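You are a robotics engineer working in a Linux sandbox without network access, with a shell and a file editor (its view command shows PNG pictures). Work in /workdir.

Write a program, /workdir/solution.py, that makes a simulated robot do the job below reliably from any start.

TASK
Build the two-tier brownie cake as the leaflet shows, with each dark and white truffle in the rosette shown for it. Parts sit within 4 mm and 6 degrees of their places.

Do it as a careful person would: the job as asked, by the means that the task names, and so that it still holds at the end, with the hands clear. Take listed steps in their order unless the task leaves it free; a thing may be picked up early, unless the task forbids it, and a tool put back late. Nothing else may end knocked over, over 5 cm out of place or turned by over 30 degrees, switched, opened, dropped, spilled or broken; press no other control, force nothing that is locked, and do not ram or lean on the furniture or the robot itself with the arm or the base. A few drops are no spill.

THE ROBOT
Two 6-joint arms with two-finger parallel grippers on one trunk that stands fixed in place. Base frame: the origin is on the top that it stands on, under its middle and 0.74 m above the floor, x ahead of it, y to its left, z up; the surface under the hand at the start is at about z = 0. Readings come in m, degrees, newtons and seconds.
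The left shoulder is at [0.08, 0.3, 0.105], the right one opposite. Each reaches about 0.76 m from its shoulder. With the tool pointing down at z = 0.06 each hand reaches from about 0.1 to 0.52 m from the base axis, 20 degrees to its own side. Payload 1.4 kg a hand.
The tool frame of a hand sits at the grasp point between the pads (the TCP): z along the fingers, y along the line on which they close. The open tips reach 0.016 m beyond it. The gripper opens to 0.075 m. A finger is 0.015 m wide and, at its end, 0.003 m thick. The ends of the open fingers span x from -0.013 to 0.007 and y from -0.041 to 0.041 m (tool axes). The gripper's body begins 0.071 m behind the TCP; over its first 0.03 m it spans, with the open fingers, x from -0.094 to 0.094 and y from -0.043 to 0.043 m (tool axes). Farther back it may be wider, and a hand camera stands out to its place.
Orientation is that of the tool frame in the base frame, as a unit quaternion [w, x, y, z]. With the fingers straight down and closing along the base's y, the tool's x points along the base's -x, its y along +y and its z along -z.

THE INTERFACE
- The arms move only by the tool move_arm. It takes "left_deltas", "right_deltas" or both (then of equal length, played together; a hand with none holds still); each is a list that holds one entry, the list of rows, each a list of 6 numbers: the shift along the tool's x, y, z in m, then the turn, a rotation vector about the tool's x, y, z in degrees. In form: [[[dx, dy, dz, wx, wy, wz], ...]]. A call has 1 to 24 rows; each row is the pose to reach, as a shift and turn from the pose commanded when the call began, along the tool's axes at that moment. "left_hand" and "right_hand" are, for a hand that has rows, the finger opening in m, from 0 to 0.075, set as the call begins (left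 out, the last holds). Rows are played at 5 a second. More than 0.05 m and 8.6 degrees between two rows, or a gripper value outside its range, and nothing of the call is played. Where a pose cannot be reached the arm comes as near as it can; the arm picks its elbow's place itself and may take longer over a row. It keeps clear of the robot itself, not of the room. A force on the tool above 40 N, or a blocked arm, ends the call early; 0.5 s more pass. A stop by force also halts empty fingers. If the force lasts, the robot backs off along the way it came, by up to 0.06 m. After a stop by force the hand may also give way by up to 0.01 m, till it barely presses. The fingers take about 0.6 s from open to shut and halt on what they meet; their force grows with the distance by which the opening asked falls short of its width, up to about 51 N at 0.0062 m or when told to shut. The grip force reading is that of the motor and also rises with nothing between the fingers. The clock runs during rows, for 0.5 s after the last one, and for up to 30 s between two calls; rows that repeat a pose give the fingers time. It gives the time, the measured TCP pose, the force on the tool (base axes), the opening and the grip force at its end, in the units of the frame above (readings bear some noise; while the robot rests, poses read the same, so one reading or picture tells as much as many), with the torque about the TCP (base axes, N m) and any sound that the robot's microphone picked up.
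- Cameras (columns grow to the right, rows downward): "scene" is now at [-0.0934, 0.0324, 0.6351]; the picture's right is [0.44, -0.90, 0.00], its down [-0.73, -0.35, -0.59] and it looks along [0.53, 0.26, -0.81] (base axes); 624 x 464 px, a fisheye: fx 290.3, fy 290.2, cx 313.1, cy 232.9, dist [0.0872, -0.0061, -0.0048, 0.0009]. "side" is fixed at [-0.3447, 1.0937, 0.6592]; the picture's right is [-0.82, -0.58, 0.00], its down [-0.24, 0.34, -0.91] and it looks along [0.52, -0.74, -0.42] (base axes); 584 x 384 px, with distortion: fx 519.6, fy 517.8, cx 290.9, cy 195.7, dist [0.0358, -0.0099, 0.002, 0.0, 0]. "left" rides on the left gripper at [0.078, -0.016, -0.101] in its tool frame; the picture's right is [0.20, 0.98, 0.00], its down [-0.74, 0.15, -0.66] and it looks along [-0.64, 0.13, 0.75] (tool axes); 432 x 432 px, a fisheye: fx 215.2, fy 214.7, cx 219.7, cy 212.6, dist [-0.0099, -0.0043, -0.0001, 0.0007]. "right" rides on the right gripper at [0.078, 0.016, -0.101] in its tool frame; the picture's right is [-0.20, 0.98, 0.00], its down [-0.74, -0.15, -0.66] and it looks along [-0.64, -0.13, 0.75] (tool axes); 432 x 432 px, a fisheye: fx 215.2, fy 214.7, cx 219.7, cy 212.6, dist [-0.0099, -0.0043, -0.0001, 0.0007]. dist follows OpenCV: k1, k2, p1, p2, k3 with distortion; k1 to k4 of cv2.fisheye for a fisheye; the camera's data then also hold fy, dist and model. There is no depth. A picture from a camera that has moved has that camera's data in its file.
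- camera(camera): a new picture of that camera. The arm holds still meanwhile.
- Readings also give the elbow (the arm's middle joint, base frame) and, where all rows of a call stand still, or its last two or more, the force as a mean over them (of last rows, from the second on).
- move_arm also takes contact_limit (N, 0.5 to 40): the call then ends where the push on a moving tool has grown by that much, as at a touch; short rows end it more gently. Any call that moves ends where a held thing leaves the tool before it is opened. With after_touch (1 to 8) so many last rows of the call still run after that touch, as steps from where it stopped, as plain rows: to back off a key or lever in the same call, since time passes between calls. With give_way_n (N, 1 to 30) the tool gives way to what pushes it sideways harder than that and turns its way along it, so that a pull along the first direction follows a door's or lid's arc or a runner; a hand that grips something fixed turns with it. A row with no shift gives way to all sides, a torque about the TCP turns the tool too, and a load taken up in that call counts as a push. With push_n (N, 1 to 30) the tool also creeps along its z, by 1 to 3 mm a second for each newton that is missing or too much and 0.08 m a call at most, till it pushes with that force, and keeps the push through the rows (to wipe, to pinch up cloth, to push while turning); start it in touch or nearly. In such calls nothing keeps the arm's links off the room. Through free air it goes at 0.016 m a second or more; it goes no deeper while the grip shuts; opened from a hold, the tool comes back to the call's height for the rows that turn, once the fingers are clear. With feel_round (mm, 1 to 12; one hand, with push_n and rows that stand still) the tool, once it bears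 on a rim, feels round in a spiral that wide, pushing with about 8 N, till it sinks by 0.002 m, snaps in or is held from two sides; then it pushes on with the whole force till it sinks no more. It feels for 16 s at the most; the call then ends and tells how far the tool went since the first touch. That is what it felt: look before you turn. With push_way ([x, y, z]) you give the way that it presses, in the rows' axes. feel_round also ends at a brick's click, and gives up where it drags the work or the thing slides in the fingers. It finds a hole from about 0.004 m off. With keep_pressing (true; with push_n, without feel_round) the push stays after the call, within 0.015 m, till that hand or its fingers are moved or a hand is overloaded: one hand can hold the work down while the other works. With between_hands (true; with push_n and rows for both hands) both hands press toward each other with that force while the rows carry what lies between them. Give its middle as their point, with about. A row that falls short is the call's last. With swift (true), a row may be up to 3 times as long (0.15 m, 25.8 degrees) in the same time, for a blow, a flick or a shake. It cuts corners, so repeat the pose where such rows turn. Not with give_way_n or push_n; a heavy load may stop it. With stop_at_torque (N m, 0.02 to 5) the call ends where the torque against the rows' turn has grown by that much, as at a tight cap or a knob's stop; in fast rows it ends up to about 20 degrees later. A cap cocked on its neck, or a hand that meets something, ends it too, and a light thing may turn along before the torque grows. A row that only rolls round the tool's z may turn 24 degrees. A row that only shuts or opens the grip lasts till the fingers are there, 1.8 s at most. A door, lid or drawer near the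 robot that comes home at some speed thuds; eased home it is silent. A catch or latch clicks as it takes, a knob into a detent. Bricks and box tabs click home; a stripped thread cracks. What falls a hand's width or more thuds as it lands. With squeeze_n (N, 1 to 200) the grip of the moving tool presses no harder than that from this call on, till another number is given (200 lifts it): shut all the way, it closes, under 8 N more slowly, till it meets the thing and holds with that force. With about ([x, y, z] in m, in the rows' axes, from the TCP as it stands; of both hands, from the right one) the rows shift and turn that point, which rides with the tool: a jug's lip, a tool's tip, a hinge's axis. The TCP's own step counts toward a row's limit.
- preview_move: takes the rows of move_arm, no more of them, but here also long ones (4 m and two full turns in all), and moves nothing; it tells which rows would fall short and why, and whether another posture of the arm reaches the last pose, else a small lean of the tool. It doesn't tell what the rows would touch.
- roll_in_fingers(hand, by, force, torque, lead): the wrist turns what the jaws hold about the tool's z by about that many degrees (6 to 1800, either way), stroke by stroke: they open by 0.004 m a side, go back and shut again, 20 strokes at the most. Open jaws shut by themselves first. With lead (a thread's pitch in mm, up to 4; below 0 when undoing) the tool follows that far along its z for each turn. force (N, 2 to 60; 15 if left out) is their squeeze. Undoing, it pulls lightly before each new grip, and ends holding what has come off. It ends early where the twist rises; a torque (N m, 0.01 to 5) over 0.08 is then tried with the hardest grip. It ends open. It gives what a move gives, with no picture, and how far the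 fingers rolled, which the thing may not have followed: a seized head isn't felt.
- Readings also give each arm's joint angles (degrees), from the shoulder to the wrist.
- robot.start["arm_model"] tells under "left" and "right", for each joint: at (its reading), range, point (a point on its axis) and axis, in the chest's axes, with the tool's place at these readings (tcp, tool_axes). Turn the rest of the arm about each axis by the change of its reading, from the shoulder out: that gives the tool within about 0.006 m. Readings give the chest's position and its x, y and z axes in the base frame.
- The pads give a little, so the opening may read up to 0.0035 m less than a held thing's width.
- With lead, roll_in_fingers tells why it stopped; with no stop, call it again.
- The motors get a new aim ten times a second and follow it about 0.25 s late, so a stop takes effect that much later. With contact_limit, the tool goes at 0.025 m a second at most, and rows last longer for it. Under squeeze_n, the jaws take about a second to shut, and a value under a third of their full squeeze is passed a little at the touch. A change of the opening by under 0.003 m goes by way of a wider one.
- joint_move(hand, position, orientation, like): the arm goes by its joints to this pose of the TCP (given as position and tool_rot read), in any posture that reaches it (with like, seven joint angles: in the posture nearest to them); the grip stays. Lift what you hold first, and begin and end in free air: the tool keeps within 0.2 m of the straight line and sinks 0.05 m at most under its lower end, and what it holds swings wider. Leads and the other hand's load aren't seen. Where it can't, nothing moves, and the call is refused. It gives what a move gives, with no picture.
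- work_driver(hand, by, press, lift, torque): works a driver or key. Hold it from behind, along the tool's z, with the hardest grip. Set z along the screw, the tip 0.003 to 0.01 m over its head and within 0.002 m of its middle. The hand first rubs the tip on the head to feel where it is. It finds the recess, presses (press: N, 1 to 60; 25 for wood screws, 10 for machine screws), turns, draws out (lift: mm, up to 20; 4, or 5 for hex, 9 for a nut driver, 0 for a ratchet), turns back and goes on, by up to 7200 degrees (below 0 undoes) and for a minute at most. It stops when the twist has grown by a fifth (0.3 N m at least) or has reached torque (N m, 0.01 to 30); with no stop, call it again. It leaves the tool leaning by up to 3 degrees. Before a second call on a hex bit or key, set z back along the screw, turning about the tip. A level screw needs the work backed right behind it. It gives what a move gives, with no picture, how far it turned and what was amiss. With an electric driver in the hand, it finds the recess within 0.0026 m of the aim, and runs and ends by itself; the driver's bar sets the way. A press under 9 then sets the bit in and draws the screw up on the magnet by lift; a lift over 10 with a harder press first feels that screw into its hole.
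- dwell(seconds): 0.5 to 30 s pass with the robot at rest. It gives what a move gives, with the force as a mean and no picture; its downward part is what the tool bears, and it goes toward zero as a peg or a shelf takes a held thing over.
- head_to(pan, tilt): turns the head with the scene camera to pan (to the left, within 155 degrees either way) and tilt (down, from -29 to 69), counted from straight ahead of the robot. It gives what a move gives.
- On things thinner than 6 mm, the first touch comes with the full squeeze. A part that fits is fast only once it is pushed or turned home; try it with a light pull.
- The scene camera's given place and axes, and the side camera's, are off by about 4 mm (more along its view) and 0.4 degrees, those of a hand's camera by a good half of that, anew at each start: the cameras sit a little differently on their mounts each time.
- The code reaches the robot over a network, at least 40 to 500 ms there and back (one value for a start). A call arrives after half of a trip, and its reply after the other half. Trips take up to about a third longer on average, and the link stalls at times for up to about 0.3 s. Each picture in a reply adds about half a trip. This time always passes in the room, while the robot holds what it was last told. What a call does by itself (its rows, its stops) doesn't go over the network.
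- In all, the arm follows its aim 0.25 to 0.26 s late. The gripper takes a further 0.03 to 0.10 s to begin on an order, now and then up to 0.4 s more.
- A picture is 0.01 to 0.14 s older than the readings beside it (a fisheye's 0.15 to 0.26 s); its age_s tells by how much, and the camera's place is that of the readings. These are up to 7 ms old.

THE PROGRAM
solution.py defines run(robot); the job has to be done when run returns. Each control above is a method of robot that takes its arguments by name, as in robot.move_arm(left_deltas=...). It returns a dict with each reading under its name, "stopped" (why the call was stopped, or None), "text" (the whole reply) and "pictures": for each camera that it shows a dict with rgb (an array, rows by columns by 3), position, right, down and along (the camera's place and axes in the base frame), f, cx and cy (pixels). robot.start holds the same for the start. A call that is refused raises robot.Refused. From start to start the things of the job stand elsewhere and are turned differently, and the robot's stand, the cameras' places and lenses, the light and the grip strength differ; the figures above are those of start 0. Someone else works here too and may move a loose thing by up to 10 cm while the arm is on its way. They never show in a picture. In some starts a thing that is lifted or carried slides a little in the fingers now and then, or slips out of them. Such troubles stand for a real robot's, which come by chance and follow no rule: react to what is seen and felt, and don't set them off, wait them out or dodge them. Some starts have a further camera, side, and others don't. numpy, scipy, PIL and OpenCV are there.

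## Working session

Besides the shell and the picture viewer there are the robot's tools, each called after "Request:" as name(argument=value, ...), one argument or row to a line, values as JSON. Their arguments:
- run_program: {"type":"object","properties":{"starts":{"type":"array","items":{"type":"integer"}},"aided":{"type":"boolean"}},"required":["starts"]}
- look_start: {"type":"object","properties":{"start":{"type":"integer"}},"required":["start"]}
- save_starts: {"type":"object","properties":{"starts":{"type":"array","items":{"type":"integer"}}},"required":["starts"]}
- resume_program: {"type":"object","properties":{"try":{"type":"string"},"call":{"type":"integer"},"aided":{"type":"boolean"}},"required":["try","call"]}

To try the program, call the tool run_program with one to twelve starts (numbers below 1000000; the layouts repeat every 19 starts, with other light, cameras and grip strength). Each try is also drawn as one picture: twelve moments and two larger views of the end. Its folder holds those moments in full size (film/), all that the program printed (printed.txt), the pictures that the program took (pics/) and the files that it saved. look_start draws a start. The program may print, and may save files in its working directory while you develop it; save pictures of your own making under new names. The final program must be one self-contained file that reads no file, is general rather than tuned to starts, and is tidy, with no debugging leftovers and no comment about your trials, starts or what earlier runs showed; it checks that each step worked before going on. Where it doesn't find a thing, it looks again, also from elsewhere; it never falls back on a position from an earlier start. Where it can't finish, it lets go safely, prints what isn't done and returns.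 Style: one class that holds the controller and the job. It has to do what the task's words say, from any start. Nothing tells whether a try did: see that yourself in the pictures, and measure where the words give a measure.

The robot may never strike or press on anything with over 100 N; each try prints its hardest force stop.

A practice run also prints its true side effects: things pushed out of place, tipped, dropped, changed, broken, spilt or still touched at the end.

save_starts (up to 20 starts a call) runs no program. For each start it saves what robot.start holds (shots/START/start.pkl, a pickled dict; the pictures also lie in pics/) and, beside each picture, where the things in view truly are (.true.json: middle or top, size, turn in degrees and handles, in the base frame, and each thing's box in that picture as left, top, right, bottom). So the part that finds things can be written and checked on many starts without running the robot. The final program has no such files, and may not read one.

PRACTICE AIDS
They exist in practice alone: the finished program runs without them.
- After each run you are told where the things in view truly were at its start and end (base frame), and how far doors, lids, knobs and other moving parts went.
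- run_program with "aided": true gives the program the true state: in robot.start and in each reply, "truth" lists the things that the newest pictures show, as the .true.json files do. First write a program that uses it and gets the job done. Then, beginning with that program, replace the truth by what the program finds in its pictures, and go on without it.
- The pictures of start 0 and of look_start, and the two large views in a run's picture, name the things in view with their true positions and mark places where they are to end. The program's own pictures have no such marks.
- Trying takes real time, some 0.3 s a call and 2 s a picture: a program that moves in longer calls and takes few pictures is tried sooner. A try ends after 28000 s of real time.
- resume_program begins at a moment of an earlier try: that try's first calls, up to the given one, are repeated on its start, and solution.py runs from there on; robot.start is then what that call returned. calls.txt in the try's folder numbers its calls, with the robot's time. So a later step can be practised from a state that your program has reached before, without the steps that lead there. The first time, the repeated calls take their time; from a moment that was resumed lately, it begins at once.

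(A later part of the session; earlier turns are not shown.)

```bash
cd /workdir && cat src/a_geom.py src/b_kinds.py
```

```text
"""Builds the two-tier brownie cake with two soft arms, from pictures alone.

Lengths are in metres, joint angles, yaws and pitches in degrees, rotation vectors in radians.
A pose is a 4 x 4 matrix in the base frame; most helpers also take stacks of them.
"""
import re
from itertools import product
from types import SimpleNamespace as Record

import cv2
import numpy as np
from scipy.spatial import ConvexHull
from scipy.spatial.distance import cdist
from scipy.spatial.transform import Rotation

MM = 1e-3
DEG = np.pi / 180
UP = np.array([0.0, 0.0, 1.0])


# ------------------------------------------------------------------ poses

def unit(v):
    return v / np.maximum(np.linalg.norm(v, axis=-1, keepdims=True), 1e-12)


def pose(place=(0, 0, 0), turn=(0, 0, 0)):
    """The pose with this origin and this rotation vector."""
    place, turn = np.broadcast_arrays(np.asarray(place, float), np.asarray(turn, float))
    T = np.zeros(place.shape[:-1] + (4, 4))
    T[..., :3, :3] = Rotation.from_rotvec(turn.reshape(-1, 3).copy()).as_matrix().reshape(T[..., :3, :3].shape)
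    T[..., :3, 3] = place
    T[..., 3, 3] = 1
    return T


def upright(place, yaw=0.0):
    return pose(place, np.multiply.outer(yaw, UP) * DEG)


def pointing(place, yaw, pitch):
    """A tool that closes level, tipped by pitch from straight down toward the heading yaw."""
    return upright(place, yaw) @ pose(turn=np.multiply.outer(180 - np.asarray(pitch), [0, DEG, 0]))


def lifted(T, height):
    return pose(np.multiply.outer(height, UP)) @ T


def inverse(T):
    return np.linalg.inv(T)


def carry(T, points):
    return points @ np.swapaxes(T[..., :3, :3], -1, -2) + T[..., None, :3, 3]


def gap(A, B):
    """The shift and the rotation vector that lead from pose B to pose A, in the outer axes."""
    R = A[..., :3, :3] @ np.swapaxes(B[..., :3, :3], -1, -2)
    turn = Rotation.from_matrix(R.reshape(-1, 3, 3)).as_rotvec().reshape(R.shape[:-1])
    return np.concatenate([A[..., :3, 3] - B[..., :3, 3], turn], -1)


def heading(v):
    return np.arctan2(v[..., 1], v[..., 0]) / DEG


def wrapped(angle):
    return (angle + 180) % 360 - 180


def tilt(T):
    return np.arccos(np.clip(T[2, 2], -1, 1)) / DEG


def spread(shift_mm, turn_deg):
    """Standard deviations of a pose."""
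    return np.r_[np.broadcast_to(shift_mm, 3) * MM, np.broadcast_to(turn_deg, 3) * DEG]


def around(count, first=0.0):
    """Level unit vectors, evenly round a circle."""
    angle = (first + np.arange(count) * 360 / count) * DEG
    return np.c_[np.cos(angle), np.sin(angle), np.zeros(count)]


# ------------------------------------------------------------------ shapes (given in mm)

def lathe(*profile, sides=48):
    """Level circles of points, each given by radius and height."""
    return np.vstack([around(sides) * r + UP * z for r, z in profile]) * MM


def block(xs, ys, zs):
    """All points with these coordinates."""
    return np.array(list(product(xs, ys, zs)), float) * MM


def slab(xs, ys, zs, corner=5):
    """A block with rounded upright edges."""
    ways = around(16, 11.25)
    inner = np.c_[np.where(ways[:, 0] < 0, xs[0] + corner, xs[1] - corner), np.where(ways[:, 1] < 0, ys[0] + corner, ys[1] - corner)]
    return np.vstack([np.c_[inner + ways[:, :2] * corner * 1.02, np.full(16, z)] for z in zs]) * MM


def solid(corners):
    """A convex body: its bounding planes and a ball round it."""
    planes = np.unique(ConvexHull(corners).equations.round(6), axis=0)
    middle = (corners.min(0) + corners.max(0)) / 2
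    return Record(planes=planes, middle=middle, radius=np.linalg.norm(corners - middle, axis=1).max())


def post(radius, foot, top):
    return solid(lathe((radius * 1.01, foot), (radius * 1.01, top), sides=16))


def placed(body, T, swell=0.0):
    return Record(planes=body.planes @ inverse(T) - [0, 0, 0, swell], middle=T[:3, :3] @ body.middle + T[:3, 3], radius=body.radius)


def beads(radius, *corners):
    """Balls (x, y, z, radius) in a row along a chain of points."""
    rows = [np.linspace(a, b, int(np.ceil(np.linalg.norm(np.subtract(b, a)) / max(radius, 7))) + 1)
            for a, b in zip(corners, corners[1:] or corners)]
    points = np.unique(np.vstack(rows).round(3), axis=0)
    return np.c_[points, np.full(len(points), radius)] * MM


def hoop(radius, z, thickness):
    """Balls along the inside of a round edge."""
    count = int(2 * np.pi * radius / max(1.4 * thickness, 9))
    return np.c_[around(count) * (radius - thickness) + UP * z, np.full(count, thickness)] * MM


def clearance(balls, bodies, most=0.05):
    """For each set of balls, the least room to any of the bodies."""
    room = np.full(balls.shape[:-1], most)
    for body in bodies:
        near = np.linalg.norm(balls[..., :3] - body.middle, axis=-1) - balls[..., 3] < body.radius + most
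        close = balls[near]
        distance = (close[:, :3] @ body.planes[:, :3].T + body.planes[:, 3]).max(1) - close[:, 3]
        room[near] = np.minimum(room[near], distance)
    return room.min(-1)


def to_line(points, a, b):
    """The distances of points from the straight piece between a and b."""
    part = (((points - a) * (b - a)).sum(-1) / ((b - a) ** 2).sum(-1)).clip(0, 1)
    return np.linalg.norm(points - a - part[..., None] * (b - a), axis=-1)


def hidden(eye, points, bodies, margin):
    """Which points have one of the bodies between them and the eye."""
    behind = np.zeros(len(points), bool)
    for body in bodies:
        outside = body.planes[:, :3] @ eye + body.planes[:, 3] - margin
        rate = (points - eye) @ body.planes[:, :3].T + 1e-12
        crossing = -outside / rate
        enter = np.where(rate < 0, crossing, 0).max(1).clip(0)
        leave = np.where(rate > 0, crossing, 1).min(1).clip(None, 1)
        behind |= enter < leave
    return behind


# ------------------------------------------------------------------ the arms

JOINTS = [0, 1, 3, 4, 5, 6]
FRICTION = np.array([0.35, 0.95, 0.85, 0.6, 0.68, 0.62])        # how far a joint trails its aim
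PLAY = np.array([0.19, 0.06, 0.02, 0.05, 0.12, 0.11])        # how far a link trails its motor
FLEX = np.array([0, 0.067, 0.106, 0.515, 0.737, 0])             # degrees per N m
# What is learnt about an arm: joint offsets, shift and tilt of its base, shift and turn of its camera.
ARM_DOUBT = np.r_[0.6, 0.8, 0.5, 3.5, 1.8, 3.5, spread([15, 15, 0.8], [0.6, 0.6, 0.01]), spread(2.2, 0.22)]
PARKED = np.array([-12.0, -42, 128, 45, 90, 0])
BENT = 36           # an arm swings about its aim if its elbow is much straighter than this
POLE = np.array([(38, 0, 0), (-130, 0, 343), (-95, 0, 640)]) * MM       # it carries the head
POLE_FOOT = solid(block((-5, 65), (-35, 35), (0, 60)))
OPEN = 0.075
# A finger from its tip back: tool z, x of its far side, thickness. Its near side is at x = 7.5.
FINGER = ((16, -8, 3), (-12, -30, 7), (-46, -50, 25), (-71, -65, 25))
FINGER_BODIES = [solid(np.vstack([block((far, 7.5), (0, side * thick), (z,)) for z, far, thick in pair]))
                 for side in (-1, 1) for pair in (FINGER[:2], FINGER[1:])]
FINGER_BALLS = np.vstack([beads(r, (7.5 - r, r, z), (far + r, r, z)) for z, far, r in (
    (14.5, -9, 1.5), (9, -14, 2), (2, -20, 2.5), (-6, -27, 3), (-14, -35, 4.5), (-23, -46, 6.5),
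    (-34, -57, 9.5), (-49, -70, 12.5), (-64, -95, 12.5))] + [beads(5, (-90, 5, -59), (-90, 20, -59))])
PALM_BODY = solid(block((-94, 14), (-62, 62), (-190, -58)))
PALM_BALLS = np.vstack([beads(15, (-75, y, -82), (-5, y, -82)) for y in (-33, 0, 33)]
                       + [beads(34, (-44, 0, -115), (-44, 0, -190)), beads(10, (-5, 0, -122), (65, 0, -114)),
                          beads(21, (84, -15, -108), (84, 15, -108))])
LENS = np.array([[0.078, 0, -0.101]])
# The balls round the right hand that the robot keeps off its own body; the left hand's are their mirror image.
GUARDS = np.vstack([beads(33, (79, 19, -114)), beads(31, (-6, -49, -64), (-6, 49, -64)), beads(69, (-46, 0, -110), (-46, 0, -190))]
                   + [beads(radius, (x, side * y, z)) for side in (-1, 1)
                      for x, y, z, radius in ((0, 40, 10, 14), (-11, 33, -19, 38), (-77, 50, -58, 30))])
# The arm's balls lie between its joints 1 to 5; point 0 stands for the corner of the elbow's housing.
LINKS = np.vstack([np.linspace(np.eye(6)[a], np.eye(6)[b], count, endpoint=False)
                   for a, b, count in ((1, 2, 7), (2, 0, 1), (0, 3, 6), (3, 4, 2), (4, 5, 1))])
ELBOW, WRIST, PALM = 7, 14, len(LINKS)      # where these begin among the balls


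def make_arm(name, start):
    model, chest = start["arm_model"][name], np.array(start["chest position"])
    axes = unit(np.array(model["axis"], float)[JOINTS])
    points = np.array(model["point"])[JOINTS] + chest
    screws = np.zeros((6, 4, 4))
    screws[:, :3, :3] = np.cross(np.eye(3), axes[:, None])
    screws[:, :3, 3] = np.cross(points, axes)
    home = pose(np.array(model["tcp"]) + chest, Rotation.from_matrix(np.transpose(model["tool_axes"])).as_rotvec())
    return Record(name=name, side=np.sign(points[0, 1]), axes=axes, points=points, screws=screws, home=home,
                  at=np.array(model["at"])[JOINTS], limits=np.array(model["range"])[JOINTS],
                  errors=np.zeros(len(ARM_DOUBT)), friction=FRICTION.copy(), sag=np.zeros(6), way=np.zeros(6),
                  q=np.array(start[f"{name}_joint angles"])[JOINTS], aim=None, synced=False, mount=None,
                  calibrated=False, lessons=0, refused=[], held=None, grip=None, taken=None, opening=OPEN)


def linkage(arm, q):
    """The tool's pose as the motors would read it, with each joint's axis and a point on it."""
    T, axes, points = np.eye(4), [], []
    for j, screw in enumerate(arm.screws):
        angle = (q[..., j, None, None] - arm.at[j]) * DEG
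        T = T @ (np.eye(4) + np.sin(angle) * screw + (1 - np.cos(angle)) * (screw @ screw))
        axes.append(T[..., :3, :3] @ arm.axes[j])
        points.append(T[..., :3, :3] @ arm.points[j] + T[..., :3, 3])
    return T @ arm.home, np.stack(axes, -2), np.stack(points, -2)


def read_tool(arm, q):
    return linkage(arm, q)[0]


def levers(arm, q, point=(0, 0, 0)):
    """How far a point of the tool shifts and the tool turns for a degree of each joint."""
    T, axes, points = linkage(arm, q)
    return np.concatenate([np.cross(axes, carry(T, np.array([point])) - points), axes], -1) * DEG


def true_tool(arm, q, errors=None):
    """The tool's pose with the arm's learnt errors and its sag under its own weight."""
    errors = arm.errors if errors is None else errors
    T, axes, points = linkage(arm, q + errors[..., :6])
    weights = ((1.3, 1, (points[..., 1, :] + points[..., 2, :]) / 2),
               (1.0, 2, (points[..., 2, :] + points[..., 3, :]) / 2),
               (0.6, 3, points[..., 4, :]), (0.9, 5, T[..., :3, 3] - 0.11 * T[..., :3, 2]))
    torque = sum((np.cross(place[..., None, :] - points, -9.81 * mass * UP) * axes).sum(-1) * (np.arange(6) <= last)
                 for mass, last, place in weights)
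    base = pose(arm.points[0] + errors[..., 6:9], errors[..., 9:12]) @ pose(-arm.points[0])
    return base @ read_tool(arm, q + errors[..., :6] + FLEX * torque)


def solve(arm, goal, q=None, model=true_tool, rounds=12):
    """Joint angles that bring the tool to the goal, and whether they do so well within the joints' ranges."""
    if q is None:
        q = np.tile([0.0, 10, 90, 50, 90, 0], goal.shape[:-2] + (1,))
        bearing = heading(goal[..., :3, 3] - 0.1 * goal[..., :3, 2] - arm.points[0])
        q[..., 0] = -bearing * arm.side
        q[..., 5] = wrapped(heading(goal[..., :3, 1]) - 90 - bearing).clip(-100, 100) * arm.side
    q = q + np.zeros(goal.shape[:-2] + (6,))
    scale = np.array([1, 1, 1, 0.2, 0.2, 0.2])
    for _ in range(rounds):
        miss = gap(goal, model(arm, q)) * scale
        if np.abs(miss).max() < 1e-5:
            break
        effect = levers(arm, q) / DEG * scale
        normal = effect @ np.swapaxes(effect, -1, -2) + 1e-5 * np.eye(6)
        step = np.linalg.solve(normal, effect @ miss[..., None])[..., 0] / DEG
        q = q + step / np.maximum(1, np.abs(step).max(-1, keepdims=True) / 30)
    return q, (np.abs(miss).max(-1) < 3e-4) & (leeway(arm, q) > 0)


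def leeway(arm, q):
    """Degrees left to the nearest limit of the joints' ranges or of what keeps the arm steady and off its own base."""
    low = np.maximum(arm.limits[:, 0] + 2, [-125, -60, BENT - 10, -80, 25, -180])
    high = np.minimum(arm.limits[:, 1] - 2, [125, 100, 155, 180, 155, 180])
    return np.minimum(q - low, high - q).min(-1)


def arm_balls(arm, q, opening, load=None):
    """Balls that fill the arm, its hand and a load (balls in the tool frame) in each posture."""
    T = true_tool(arm, q)
    _, axes, points = linkage(arm, q)
    forearm = unit(points[..., 3, :] - points[..., 2, :])
    points[..., 0, :] = points[..., 2, :] + 0.058 * np.cross(forearm, axes[..., 2, :]) + 0.014 * forearm
    links = np.concatenate([LINKS @ points, np.full(q.shape[:-1] + (len(LINKS), 1), 0.045)], -1)
    finger = FINGER_BALLS + [0, opening / 2, 0, 0]
    hand = np.vstack([PALM_BALLS, finger, finger * [1, -1, 1, 1]] + ([] if load is None else [load]))
    radii = np.broadcast_to(hand[:, 3:], q.shape[:-1] + (len(hand), 1))
    return np.concatenate([links, np.concatenate([carry(T, hand[:, :3]), radii], -1)], -2)


def self_room(arm, q):
    """The room left before the robot would refuse the posture: from the hand to the upper arm, the arms' feet and the pole."""
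    T, _, points = linkage(arm, q)
    hand = carry(T, GUARDS[:, :3] * [1, -arm.side, 1])
    shoulder, elbow, base = points[..., 1:2, :], points[..., 2:3, :], np.abs(arm.points[0])
    mirrored, foreign = np.where([0, 1, 0], np.abs(hand), hand), 0.015 * (hand[..., 1] * arm.side < 0)
    beside = np.abs(mirrored - base * [1, 1, 0] + [0.012, 0, 0]) - [0.034, 0.093, 0.05]
    rooms = [to_line(hand, shoulder, elbow) - 0.025, np.linalg.norm(hand - shoulder, axis=-1) - 0.032,
             to_line(mirrored, base * [1, 1, 0], base) - 0.029 - foreign, np.linalg.norm(beside.clip(0), axis=-1) - foreign,
             to_line(hand, *POLE[:2]) - 0.015]
    room = (np.min(rooms, 0) - GUARDS[:, 3]).min(-1)
    for refused in arm.refused:
        room = np.minimum(room, np.abs(q - refused).max(-1) * 2 * MM)
    return room


def hand_bodies(T, opening):
    shifts = [pose([0, side * opening / 2, 0]) for side in (-1, -1, 1, 1)]
    return [placed(body, T @ shift) for body, shift in zip(FINGER_BODIES, shifts)] + [placed(PALM_BODY, T)]


# ------------------------------------------------------------------ the things
# A thing's frame is at the middle of its foot. The cake's -y side has the plaque's slot.

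# Colours as ranges of brightness, redness and yellowness, all measured against the grey table.
GREY = (0.3, 2.0), (-0.025, 0.005), (-0.025, 0.01)
TAN = (0.35, 1.3), (0.16, 0.5), (0.17, 0.5)
GLAZE = (0.1, 0.5), (0.11, 0.28), (-0.02, 0.1)
BROWN = (0.15, 0.5), (0.17, 0.35), (0.04, 0.16)
BITTER = (0.05, 0.5), (0.05, 0.15), (-0.02, 0.06)
MILK = (0.25, 0.8), (0.28, 0.45), (0.12, 0.27)
CREAM = (0.65, 1.9), (0.02, 0.08), (0.07, 0.15)
ICING = (0.7, 1.8), (0.05, 0.16), (0.1, 0.22)
PLASTIC = (1.5, 2.4), (-0.015, 0.02), (-0.005, 0.03)
PRINT = (0.7, 2.2), (0.025, 0.07), (0.035, 0.08)
PINK = (0.3, 1.3), (0.3, 1.0), (-0.45, -0.08)

CAKE_TOP = 52 * MM
ROSETTES = around(6) * 75.8 * MM
HOLES = around(3, 90) * 32.9 * MM
SLOT = np.array([0, -86.4 * MM, 0])


def kind(name, outlines, bodies, height, patches=(), ring=None, yaws=(0,), balls=None, width=0.0, tips=0.0, squeeze=10):
    """What a kind of thing looks like and how it is held.

    outlines are convex sets of points, each with the sign of the step in brightness out across its rim (0: any).
    patches are points on the thing with their colour; the points of the ring lack the first patch's colour.
    width is the part between the fingers, tips how high over the foot they end, squeeze their force.
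    """
    return Record(name=name, outlines=outlines, bodies=bodies, height=height * MM, patches=patches, ring=ring,
                  screens=[], yaws=np.array(yaws, float), balls=balls, width=width * MM, tips=tips * MM, squeeze=squeeze)


def rod(name, radius, length, bevel, colour, sign, **grip):
    shape = lathe((radius - bevel, 0), (radius, bevel), (radius, length - bevel), (radius - bevel, length))
    return kind(name, [(shape, sign)], [post(radius, 0, length)], length,
                [(block((0,), (0,), np.linspace(0.4, 0.9, 5) * length), colour)],
                balls=beads(radius, (0, 0, radius), (0, 0, length - radius)), width=2 * radius, **grip)


def truffle(name, colour):
    shape = lathe((11.3, 0), (11.9, 8), (11.9, 12), (11.4, 15.6), (10.1, 18.3), (8, 20.3), (5, 21.7), (0, 22.4))
    return kind(name, [(shape, 0)], [post(12, 0, 22)], 22, [(lathe((8.5, 11), sides=8), colour)], lathe((21, 11), sides=8),
                balls=beads(12, (0, 0, 11)), width=24, tips=10, squeeze=8)


def layer(name, height, hole, colour, *edges):
    outlines = [(lathe((29.7, 0), (29.7, height)), 0), (lathe((hole, height)), 1), *(edges or [(lathe((29.7, height)), 0)])]
    return kind(name, outlines, [post(29.7, 0, height)], height, [(lathe((13, height), (23, height), sides=7), colour)],
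                lathe((47, height / 2), sides=10), balls=hoop(29.7, height / 2, height / 2), width=59, tips=5)


CAKE = kind("cake", [], [post(118, 0, 4), post(100, 0, 53.5), solid(block((-18, 18), (-95, -78), (50, 61)))]
            + [placed(post(19, 50, 61), pose(place)) for place in ROSETTES], 61,
            [(np.vstack([lathe((48, 52), sides=6), around(6, 30)[[0, 1, 2, 3, 5]] * 0.086 + CAKE_TOP * UP]), GLAZE),
             (np.vstack([lathe((15.6, 59), sides=4) + place for place in ROSETTES]), TAN),
             (block((-10, 0, 10), (-92.5, -80), (60,)), TAN)], lathe((150, 20), sides=10), range(0, 360, 6))
RACK = kind("pillar rack", [(slab((-20.3, 20.3), (-69, 69), zs), 0) for zs in ((0, 23), (23,))],
            [solid(block((-20.3, 20.3), (-69, 69), (0, 23)))], 23, [(block((-13, 13), (-61, -23, 23, 61), (23,)), TAN)],
            np.vstack([block((-42, 42), (-50, 0, 50), (12,)), block((-10, 10), (-88, 88), (12,))]), range(-90, 90, 10))
HOLDER = kind("candle holder", [(slab((-20.1, 20.1), ys, zs), 0) for ys, zs in (
                  ((-72.2, 20), (0, 2)), ((-20.2, 20), (0, 18.2)), ((-20.2, 20), (18.2,)))],
              [solid(block((-20.1, 20.1), (-20.2, 20), (0, 18.2))), solid(block((-9, 9), (-69, -29), (0, 13)))], 20,
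              [(np.vstack([block((-13, 13), (-13, 13), (18,)), block((-13, 13), (-64, -36), (4,))]), TAN),
               (block((0,), (0,), (45, 55, 65)), PINK)],
              np.vstack([block((-42, 42), (-55, 5), (10,)), block((-10, 10), (-92, 40), (10,))]), range(0, 360, 12))
SLOPE = pose(turn=[0, -60 * DEG, 0])
LEAFLET = kind("leaflet", [(carry(SLOPE, block((2, 303), (-210, 210), (0,))), 0)],
               [solid(np.vstack([block((0, 200), (-210, 210), (0,)), block((152,), (-210, 210), (263,))]))], 263,
               [(carry(SLOPE, np.vstack([block((18, 280), (-130, 0, 130), (0,)), block((18, 90, 180, 280), (-194, 194), (0,))])), PRINT)],
               carry(SLOPE, np.vstack([block((-18, 325), (-170, -60, 60, 170), (0,)), block((20, 130, 240), (-230, 230), (0,))])),
               range(-48, 49, 4))
PILLAR = rod("pillar", 7.5, 95, 1.5, PLASTIC, -1, tips=56, squeeze=15)
CANDLE = rod("candle", 5, 70, 0.3, PINK, 0, tips=38)
DARK = truffle("dark truffle", BITTER)
WHITE = truffle("white truffle", CREAM)
# How a truffle may lie about its middle after a fall: upright, upside down, or on its side.
WAIST = 11.5 * MM * UP
RESTS = np.concatenate([pose(turn=[(0, 0, 0), (0, np.pi, 0)]),
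                        upright([0, 0, 0], np.arange(0.0, 360, 30)) @ pose(turn=[0, np.pi / 2, 0])]) @ pose(-WAIST)
PLAQUE = kind("plaque", [(block((-17, 17), (-2.5, 2.5), (0, 36)), 0)], [solid(block((-17, 17), (-2.5, 2.5), (0, 36)))], 36,
              [(block((-11, 0, 11), (0,), (14, 31)), MILK)], width=5, tips=19,
              balls=np.vstack([beads(2.5, (-14.5, 0, z), (14.5, 0, z)) for z in (2.5, 18, 33.5)]))
PLATE = kind("tier plate", [(lathe((49.3, 10), (49.3, 14)), 0), (lathe((4.7, 14), (4.7, 60), (3.5, 62)), 0)],
             [post(50, 0, 14), post(4.7, 14, 62)], 62, [(lathe((22, 14), (41, 14), sides=8), PLASTIC)], lathe((64, 10), sides=12),
             balls=np.vstack([hoop(50, 7, 7), hoop(30, 7, 7)]), width=9.5, tips=22, squeeze=20)
SOCKETS = kind("sockets", [(lathe((8.3, 3)) + hole, 1) for hole in HOLES], [], 10)
BROWNIE = layer("brownie layer", 20, 6, BROWN)
COFFEE = layer("coffee sponge layer", 20, 6, TAN)
ICED = layer("iced top layer", 25.3, 7.4, ICING, (lathe((29.6, 16), (29.6, 24.7)), 0), (lathe((28.4, 25.7)), -1))

# What stands on the table, large things first, and what stands in the rack and the holder.
LOOSE = [LEAFLET, CAKE, RACK, HOLDER, PLATE, COFFEE, ICED, BROWNIE] + [WHITE, DARK] * 3
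STORED = ([(PILLAR, RACK, pose([0, y * MM, 4 * MM])) for y in (-45, 0, 45)]
          + [(CANDLE, HOLDER, pose(4 * MM * UP)), (PLAQUE, HOLDER, upright([0, -49.5 * MM, 4 * MM], -90))])
FIXTURES = RACK, HOLDER
# Screens are what may hide a thing's own outline: its other parts, and what is stored in it.
PLATE.screens, HOLDER.screens = ([placed(body, pose(), -1.2 * MM) for body in sort.bodies] for sort in (PLATE, HOLDER))
for part, store, seat in STORED:
    store.screens += [placed(body, seat, 1.5 * MM) for body in part.bodies]
LOST = np.array([0.05, 0.05, 0.5])     # doubt about x, y and yaw of a thing that may have been moved


def site(sort, on, place, entry, yaws=range(0, 360, 15)):
    """Where a part belongs in the frame of the thing it goes on, how far above that it first meets it, its turns there."""
    return Record(kind=sort, on=on, T=pose(place), entry=entry * MM, spins=upright([0, 0, 0], np.array(yaws, float)))


PILLAR_DEPTH = 35.5
# The leaflet's steps in their order. White and dark truffles take turns; the plaque's writing faces outward.
STEPS = ([site(PILLAR, CAKE, hole + (CAKE_TOP - PILLAR_DEPTH * MM) * UP, PILLAR_DEPTH) for hole in HOLES]
         + [site(sort, CAKE, place + CAKE_TOP * UP, 7.5) for sort, place in zip([WHITE, DARK] * 3, ROSETTES)]
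         + [site(PLAQUE, CAKE, SLOT + CAKE_TOP * UP, 9, [0]),
            site(PLATE, CAKE, 102 * MM * UP, 9.5, [0, 120, 240]),
            site(BROWNIE, PLATE, 14 * MM * UP, 48),
            site(COFFEE, PLATE, 34 * MM * UP, 28),
            site(ICED, PLATE, 54 * MM * UP, 8),
            site(CANDLE, ICED, 8 * MM * UP, 17.5)])
```

```bash
cd /workdir && cat src/c_vision.py src/d_grip.py
```

```text
# ------------------------------------------------------------------ pictures

def camera_pose(picture):
    axes = np.transpose([picture["right"], picture["down"], picture["along"]])
    return pose(picture["position"], Rotation.from_matrix(axes).as_rotvec())


def make_view(picture, T):
    """A picture with its camera's pose and lens, and the pixels that show nothing of use."""
    rgb = np.asarray(picture["rgb"])
    rows, columns = np.indices(rgb.shape[:2])
    rim = (rgb.max(2) < 6) & (np.hypot(columns - picture["cx"], rows - picture["cy"]) > 0.9 * picture["f"])
    blind = cv2.dilate(rim.astype(np.uint8), np.ones((13, 13)))
    blind[:5] = blind[-5:] = blind[:, :5] = blind[:, -5:] = 1
    return Record(rgb=rgb, tone=cv2.GaussianBlur(rgb.astype(np.float32), (0, 0), 0.7), blind=blind, T=T,
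                  focus=np.array([picture["f"], picture["fy"]]), centre=np.array([picture["cx"], picture["cy"]]),
                  bend=np.r_[picture["dist"][3::-1], 1], bodies=[])


def project(view, points):
    seen = (points - view.T[:3, 3]) @ view.T[:3, :3]
    off = np.hypot(seen[..., 0], seen[..., 1]) + 1e-12
    angle = np.arctan2(off, seen[..., 2])
    return view.centre + view.focus * seen[..., :2] * (angle * np.polyval(view.bend, angle ** 2) / off)[..., None]


def sight(view, pixels):
    """The directions in which these pixels look."""
    flat = (pixels - view.centre) / view.focus
    angle = off = np.linalg.norm(flat, axis=-1, keepdims=True) + 1e-12
    for _ in range(8):
        angle = off / np.polyval(view.bend, angle ** 2)
    return np.concatenate([flat * np.sin(angle) / off, np.cos(angle)], -1) @ view.T[:3, :3].T


def sample(image, pixels, outside=0):
    count = pixels.size // 2
    grid = np.resize(pixels.astype(np.float32), (count // 512 + 1, 512, 2))
    how = cv2.INTER_NEAREST if image.dtype == np.uint8 else cv2.INTER_CUBIC if count < 1e5 else cv2.INTER_LINEAR
    values = cv2.remap(image, grid, None, how, borderValue=outside).reshape((-1,) + image.shape[2:])
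    return values[:count].reshape(pixels.shape[:-1] + image.shape[2:])


def visible(view, points, bodies, margin=1.5 * MM):
    return (sample(view.blind, project(view, points), 1) == 0) & ~hidden(view.T[:3, 3], points, view.bodies + bodies, margin)


# ------------------------------------------------------------------ outlines and their match with a picture

TWISTS = (-6, -3, 0, 3, 6)
SWELL = 0.4     # pixels by which blur may make an outline look larger or smaller


def convex_outline(corners, eye, step):
    """Points along the outline of a convex body as seen from the eye, step radians apart, with outward normals."""
    ahead = unit(corners.mean(0) - eye)
    across = unit(np.cross(ahead, np.eye(3)[np.abs(ahead).argmin()]))
    rays = corners - eye
    flat = rays @ np.c_[across, np.cross(ahead, across)] / (rays @ ahead).clip(1e-3)[:, None]
    order = cv2.convexHull((flat * 1e3).astype(np.float32), returnPoints=False).ravel()
    ring = corners[np.r_[order, order[0]]]
    run = np.r_[0, np.cumsum(np.linalg.norm(np.diff(unit(ring - eye), axis=0), axis=1))]
    count = int(np.clip(run[-1] / step, 12, 140))
    at = (np.arange(count) + 0.5) * run[-1] / count
    points = np.stack([np.interp(at, run, column) for column in ring.T], 1)
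    normals = unit(np.cross(np.diff(ring, axis=0)[np.searchsorted(run, at) - 1], points - eye))
    return points, normals * np.sign((normals * (points - corners.mean(0))).sum(1))[:, None]


def piping_outline(line, outward, half_width, half_height, eye):
    """One side of the outline of a level bead of oval section that runs along the line."""
    normals = unit(np.cross(np.cross(UP, outward), line - eye))
    normals *= np.sign((normals * outward).sum(1))[:, None]
    level, high = (normals * outward).sum(1) * half_width, normals[:, 2] * half_height
    size = np.hypot(level, high)[:, None] + 1e-12
    return line + (outward * (level * half_width)[:, None] + np.outer(high * half_height, UP)) / size, normals


def cake_outline(eye):
    pieces, ways = [], around(24, 7.5)
    for place, side in product(ROSETTES, (1, -1)):
        pieces.append(piping_outline(place + 56.9 * MM * UP + ways * 15.6 * MM, side * ways, 3.8 * MM, 4.4 * MM, eye) + (-1,))
    for place in HOLES:
        pieces.append(piping_outline(place + 53 * MM * UP + around(10) * 7.5 * MM, around(10), 1e-6, 1e-6, eye) + (1,))
    for side in (-1, 1):
        line = SLOT + np.linspace([-12, side * 8.3, 58.3], [12, side * 8.3, 58.3], 6) * MM
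        pieces.append(piping_outline(line, np.tile([0.0, side, 0], (6, 1)), 1e-6, 4.5 * MM, eye) + (-1,))
    points, normals = piping_outline(around(96, 2) * 99 * MM + 52 * MM * UP, around(96, 2), MM, MM, eye)
    far = normals[:, 2] > 0.05
    return pieces + [(points[far], normals[far], 1)]


def outline(view, sort, T, bodies, margin):
    """Where a thing of this kind at T shows its edges: points, pixels, normals in the picture, signs and weights.

    The few points across the end of a long thing get weight enough to count against the many along its sides.
    """
    eye = carry(inverse(T), view.T[None, :3, 3])[0]
    if sort is CAKE:
        pieces = cake_outline(eye)
    else:
        pieces = [convex_outline(corners, eye, 2.2 / view.focus[0]) + (sign,) for corners, sign in sort.outlines]
    points, normals = (np.vstack([piece[k] for piece in pieces]) for k in (0, 1))
    signs = np.concatenate([np.full(len(piece[0]), piece[2]) for piece in pieces])
    showing = ~hidden(eye, points, sort.screens, 0)
    points, normals = carry(T, points), normals @ T[:3, :3].T
    pixels = project(view, points)
    along = unit(project(view, points + 1e-4 * np.cross(normals, unit(points - view.T[:3, 3]))) - pixels)
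    across = along[:, ::-1] * [-1, 1]
    across *= np.sign(((project(view, points + 1e-4 * normals) - pixels) * across).sum(1))[:, None]
    keep = showing & visible(view, points, bodies, margin)
    weights = (2 + np.exp(6 * (across[keep] @ across[keep].T - 1)).sum(1)) ** -0.7
    return Record(points=points[keep], pixels=pixels[keep], across=across[keep], signs=signs[keep],
                  weights=weights / max(weights.sum(), 1e-9), share=keep.sum() / showing.sum())


def steepness(change, signs):
    """How strong a change of colour is as an edge of the given sign; tints count more than shades."""
    shade = change.mean(-1)
    tint = ((change - shade[..., None]) ** 2).mean(-1)
    return np.where(signs == 0, np.sqrt(shade ** 2 + 8 * tint), signs * change[..., :2].mean(-1))


def nearest_edges(view, line, reach):
    """For each outline point, how many pixels outward its best edge lies, and how strong that is."""
    steps = np.arange(-reach - 1, reach + 1.01, 0.5)
    probe = line.pixels[:, None] + steps[:, None] * line.across[:, None]
    along = (line.across[:, ::-1] * [-1, 1])[:, None]
    profile = sum(sample(view.tone, probe + k * along) for k in (-1, 0, 1)) / 3
    grain = 2 * np.sqrt(profile.mean((1, 2)).clip(0) + 4)
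    slope = steepness(profile[:, 2:] - profile[:, :-2], line.signs[:, None]) / grain[:, None]
    left, middle, right = slope[:, :-2], slope[:, 1:-1], slope[:, 2:]
    merit = np.sqrt(middle.clip(0)) * (middle >= left) * (middle >= right) * np.exp(-0.5 * (steps[2:-2] / reach) ** 2)
    best = np.arange(len(merit)), merit.argmax(1)
    bend = np.minimum(left[best] - 2 * middle[best] + right[best], -1e-9)
    found = merit[best] > 0
    return (steps[2:-2][best[1]] + 0.25 * (left[best] - right[best]) / bend) * found, middle[best] * found


def rough_match(view, sort, T, bodies, moves, margin):
    """Tries the outline at each of the moves and returns the pose where it lies best; far moves count a little less."""
    line = outline(view, sort, T, bodies, margin)
    if len(line.points) < 6:
        return T
    some = slice(None, None, 1 + len(line.points) // 200)
    probe = project(view, carry(moves, line.points[some]))
    far = np.mean((probe - line.pixels[some]) ** 2, (1, 2))
    soft = cv2.GaussianBlur(np.sqrt(view.tone), (0, 0), 1.6 if len(moves) > 3000 else 0.8)
    slopes = [cv2.Sobel(soft, -1, *way) / 8 * (1 - view.blind[..., None]) for way in ((1, 0), (0, 1))]
    change = sum(sample(slopes[k], probe) * line.across[some, k, None] for k in (0, 1))
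    merit = steepness(change, line.signs[some]).clip(-0.25, 0.4) @ line.weights[some]
    return moves[(merit * (1 - 0.25 * far / (far.max() + 1e-9))).argmax()] @ T


def level_moves(view, T, reach, yaws=(0,)):
    """Shifts over the table, up to reach and about a pixel apart, each with these turns about the thing's foot."""
    pixel = np.linalg.norm(T[:3, 3] - view.T[:3, 3]) / view.focus[0]
    ticks = np.linspace(-reach, reach, 2 * int(min(reach / pixel + 1, 16)) + 1)
    places = T[:3, 3] + np.array(list(product(ticks, ticks, [0])))
    return upright(places[:, None], np.array(yaws, float)).reshape(-1, 4, 4) @ pose(-T[:3, 3])


def camera_swings(view, T):
    """What it looks like when a camera is aimed up to 10 degrees otherwise than it is read."""
    ahead = unit(T[:3, 3] - view.T[:3, 3])
    across = unit(np.cross(ahead, view.T[:3, 1]))
    ticks = np.linspace(-10, 10, 35)
    turns = np.array(list(product(ticks, ticks, np.linspace(-7.5, 7.5, 7)))) @ [across, np.cross(ahead, across), ahead]
    return pose(view.T[:3, 3], turns * DEG) @ pose(-view.T[:3, 3])


def match(view, sort, guess, doubt, bodies, moves=None, pivot=None, margin=1.5 * MM):
    """Fits a thing's pose to its edges in the view, beginning at the best of the moves from the guess.

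    doubt holds the standard deviations of the guess in the axes of the pivot, by default at the thing's foot.
    The result has the pose T, what the edges tell about it (info), the share of the outline that was
    in view, and the share of that which found its edge (score).
    """
    pivot = pose(guess[:3, 3]) if pivot is None else pivot
    nudges = pivot @ pose(*np.split(1e-5 * np.eye(6), 2, axis=1)) @ inverse(pivot)
    prior = np.diag(1 / np.r_[doubt, SWELL] ** 2)
    T = guess if moves is None else rough_match(view, sort, guess, bodies, moves, margin)
    for width in (6, 4, 3, 2.5, 2.5) if sort is CAKE else (3, 3, 2, 2):
        line = outline(view, sort, T, bodies, margin)
        if len(line.points) < 6:
            return Record(T=guess, score=0.0, share=0.0)
        found, strength = nearest_edges(view, line, width)
        strong = ((strength - 0.08) / 0.3).clip(0, 1)
        effect = ((project(view, carry(nudges, line.points)) - line.pixels) * line.across).sum(-1).T / 1e-5
        rows = np.c_[effect, -line.signs if line.signs.all() else line.signs == 0]
        so_far = np.r_[gap(inverse(pivot) @ T @ inverse(guess) @ pivot, np.eye(4)), 0]
        step = np.zeros(7)
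        for _ in range(6):
            weight = strong / (1 + ((found - rows @ step) / (width / 4 + 0.1)) ** 2) ** 2 / 0.6 ** 2
            info = rows.T @ (rows * weight[:, None])
            step = np.linalg.solve(info + prior, rows.T @ (weight * found) - prior @ so_far)
        T = pivot @ pose(step[:3], step[3:6]) @ inverse(pivot) @ T
    return Record(T=T, info=info[:6, :6] - np.outer(info[:6, 6], info[6, :6]) / (info[6, 6] + prior[6, 6]), share=line.share,
                  score=line.weights @ ((np.abs(found - rows @ step) < 0.9) * strong.clip(0, 0.5) * 2))


# ------------------------------------------------------------------ colours, and finding things by them

def table_points(step, xs=(-0.06, 0.7), ys=(-0.75, 0.85)):
    return np.array(list(product(np.arange(*xs, step), np.arange(*ys, step), [0])))


def table_grey(view, bodies):
    """The colour of the table in this view, or None where too little of it shows."""
    points = table_points(0.02, (0.05, 0.56), (-0.5, 0.6))
    colours = sample(view.tone, project(view, points))[visible(view, points, bodies)]
    if len(colours) < 60:
        return None
    order = np.argsort(colours.sum(1))
    return np.median(colours[order[int(0.3 * len(order)):int(0.85 * len(order))]], 0)


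def hues(tone, grey):
    colour = tone / grey
    light = colour.mean(-1, keepdims=True)
    return np.concatenate([light, -np.diff(colour) / (light + 0.15)], -1).astype(np.float32)


def likeness(view, colour, points):
    """How much the view has this colour at each of the points, from 0 to 1."""
    low, high = np.transpose(colour)
    hue = sample(view.hue, project(view, points))
    outside = np.maximum(low - hue, hue - high).clip(0) / (0.012 + np.array([0.12, 0.1, 0.1]) * np.abs(low + high) / 2)
    return np.exp(-0.5 * (outside ** 2).sum(-1))


def colouring(view, sort, T, bodies):
    """How well those of the thing's patches that are in view have their colour; glare may spoil all but the best."""
    spots = [(carry(T, points), colour) for points, colour in sort.patches]
    shares = [likeness(view, colour, points)[visible(view, points, bodies)] for points, colour in spots]
    return max((share.mean() for share in shares if len(share)), default=0.0)


def sighting(view, sort, bodies):
    """The best fit of a thing of this kind that stands on the table and is none of the bodies, or None."""
    size = np.linalg.norm(sort.ring[:, :2], axis=1).max()
    large = sort is LEAFLET or sort is CAKE
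    step = 0.012 if sort is LEAFLET else 0.004 if size < 0.03 else 0.006
    places = table_points(step)
    points, colour = sort.patches[0]
    core = places[:, None] + (points[:6] if large else around(4) * size * 0.2 + points[0, 2] * UP)
    places = places[likeness(view, colour, core).mean(1) > 0.4]
    middles = places + points[0, 2] * UP
    behind = middles + unit(middles - view.T[:3, 3]) * (0 if large else 0.02)
    places = places[visible(view, behind, bodies, 2 * MM)]
    if not len(places):
        return None
    trials = upright(places[:, None], sort.yaws).reshape(-1, 4, 4)
    merit = (np.mean([likeness(view, shade, carry(trials, spots)).mean(1) for spots, shade in sort.patches], 0)
             - 0.7 * likeness(view, colour, carry(trials, sort.ring)).mean(1))
    merit *= likeness(view, GREY, carry(trials, sort.ring)).mean(1) > 0.35
    fits = []
    while merit.max() > (0.72 if size < 0.03 else 0.5) and len(fits) < 8:
        k = merit.argmax()
        doubt = spread([8, 8, 1], [0.3, 0.3, 5]) * (2 if sort is LEAFLET else 1)
        moves = level_moves(view, trials[k], *((0.018, TWISTS) if sort in FIXTURES else (step,)))
        fits.append(match(view, sort, trials[k], doubt, bodies, moves))
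        fits[-1].merit = merit[k]
        merit[np.linalg.norm(trials[:, :3, 3] - trials[k, :3, 3], axis=1) < 0.8 * size] = 0
    if DEBUG: print(sort.name, [(fit.T[:2, 3].round(3), round(fit.merit, 2), round(fit.score, 2), round(fit.share, 2)) for fit in fits])  #DEV
    fits = [fit for fit in fits if fit.score > (0.4 if large else 0.5 if sort is WHITE else 0.62) and fit.share > 0.55]
    return max(fits, key=lambda fit: fit.score * fit.merit, default=None)
DEBUG = 0  #DEV
PITCH = lambda p: round(np.arctan2(p.grasp[2, 0], -p.grasp[2, 2]) / DEG * -1)  #DEV


# ------------------------------------------------------------------ grips

APPROACH = 0.025        # a carried thing comes to rest this far above what it goes into
LETTING_GO = 0.014      # and the fingers open this much wider than it
SEATED = 0.0045         # it is in if it comes to rest no higher than this over its seat
END_ON = 0.0013         # seen from its end, the plaque seems this much farther off than it is
SHADED_TOP = post(12, 78, 110)      # of a held pillar; in the hand's shadow its edge is not to be trusted
AWKWARD = 9.0           # a move that costs more is rather made in two


def easiest(plans):
    return min(filter(None, plans), key=lambda plan: plan.cost, default=None)


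def gape(sort):
    return min(sort.width + 0.022, OPEN)


def hover(sort):
    """How far above its grasp the hand is clear of a thing."""
    return max(sort.height - sort.tips + 0.026, 0.045)


def waist(T):
    """Where the middle of a truffle comes to rest, however it lies."""
    return pose(carry(T, WAIST[None])[0] * [1, 1, 0] + WAIST)


def centred(grip, sort):
    """The pose in the tool's frame that a thing takes as the flat fingers close on it."""
    if sort is PLAQUE:
        turn = np.cross(grip[:3, 1], [0, np.sign(grip[1, 1]), 0])
    else:
        turn = np.cross(grip[:3, 2], unit(grip[:3, 2] * [1, 0, 1]))
    grip = pose(turn=turn) @ grip
    grip[1, 3] = 0
    return grip
```

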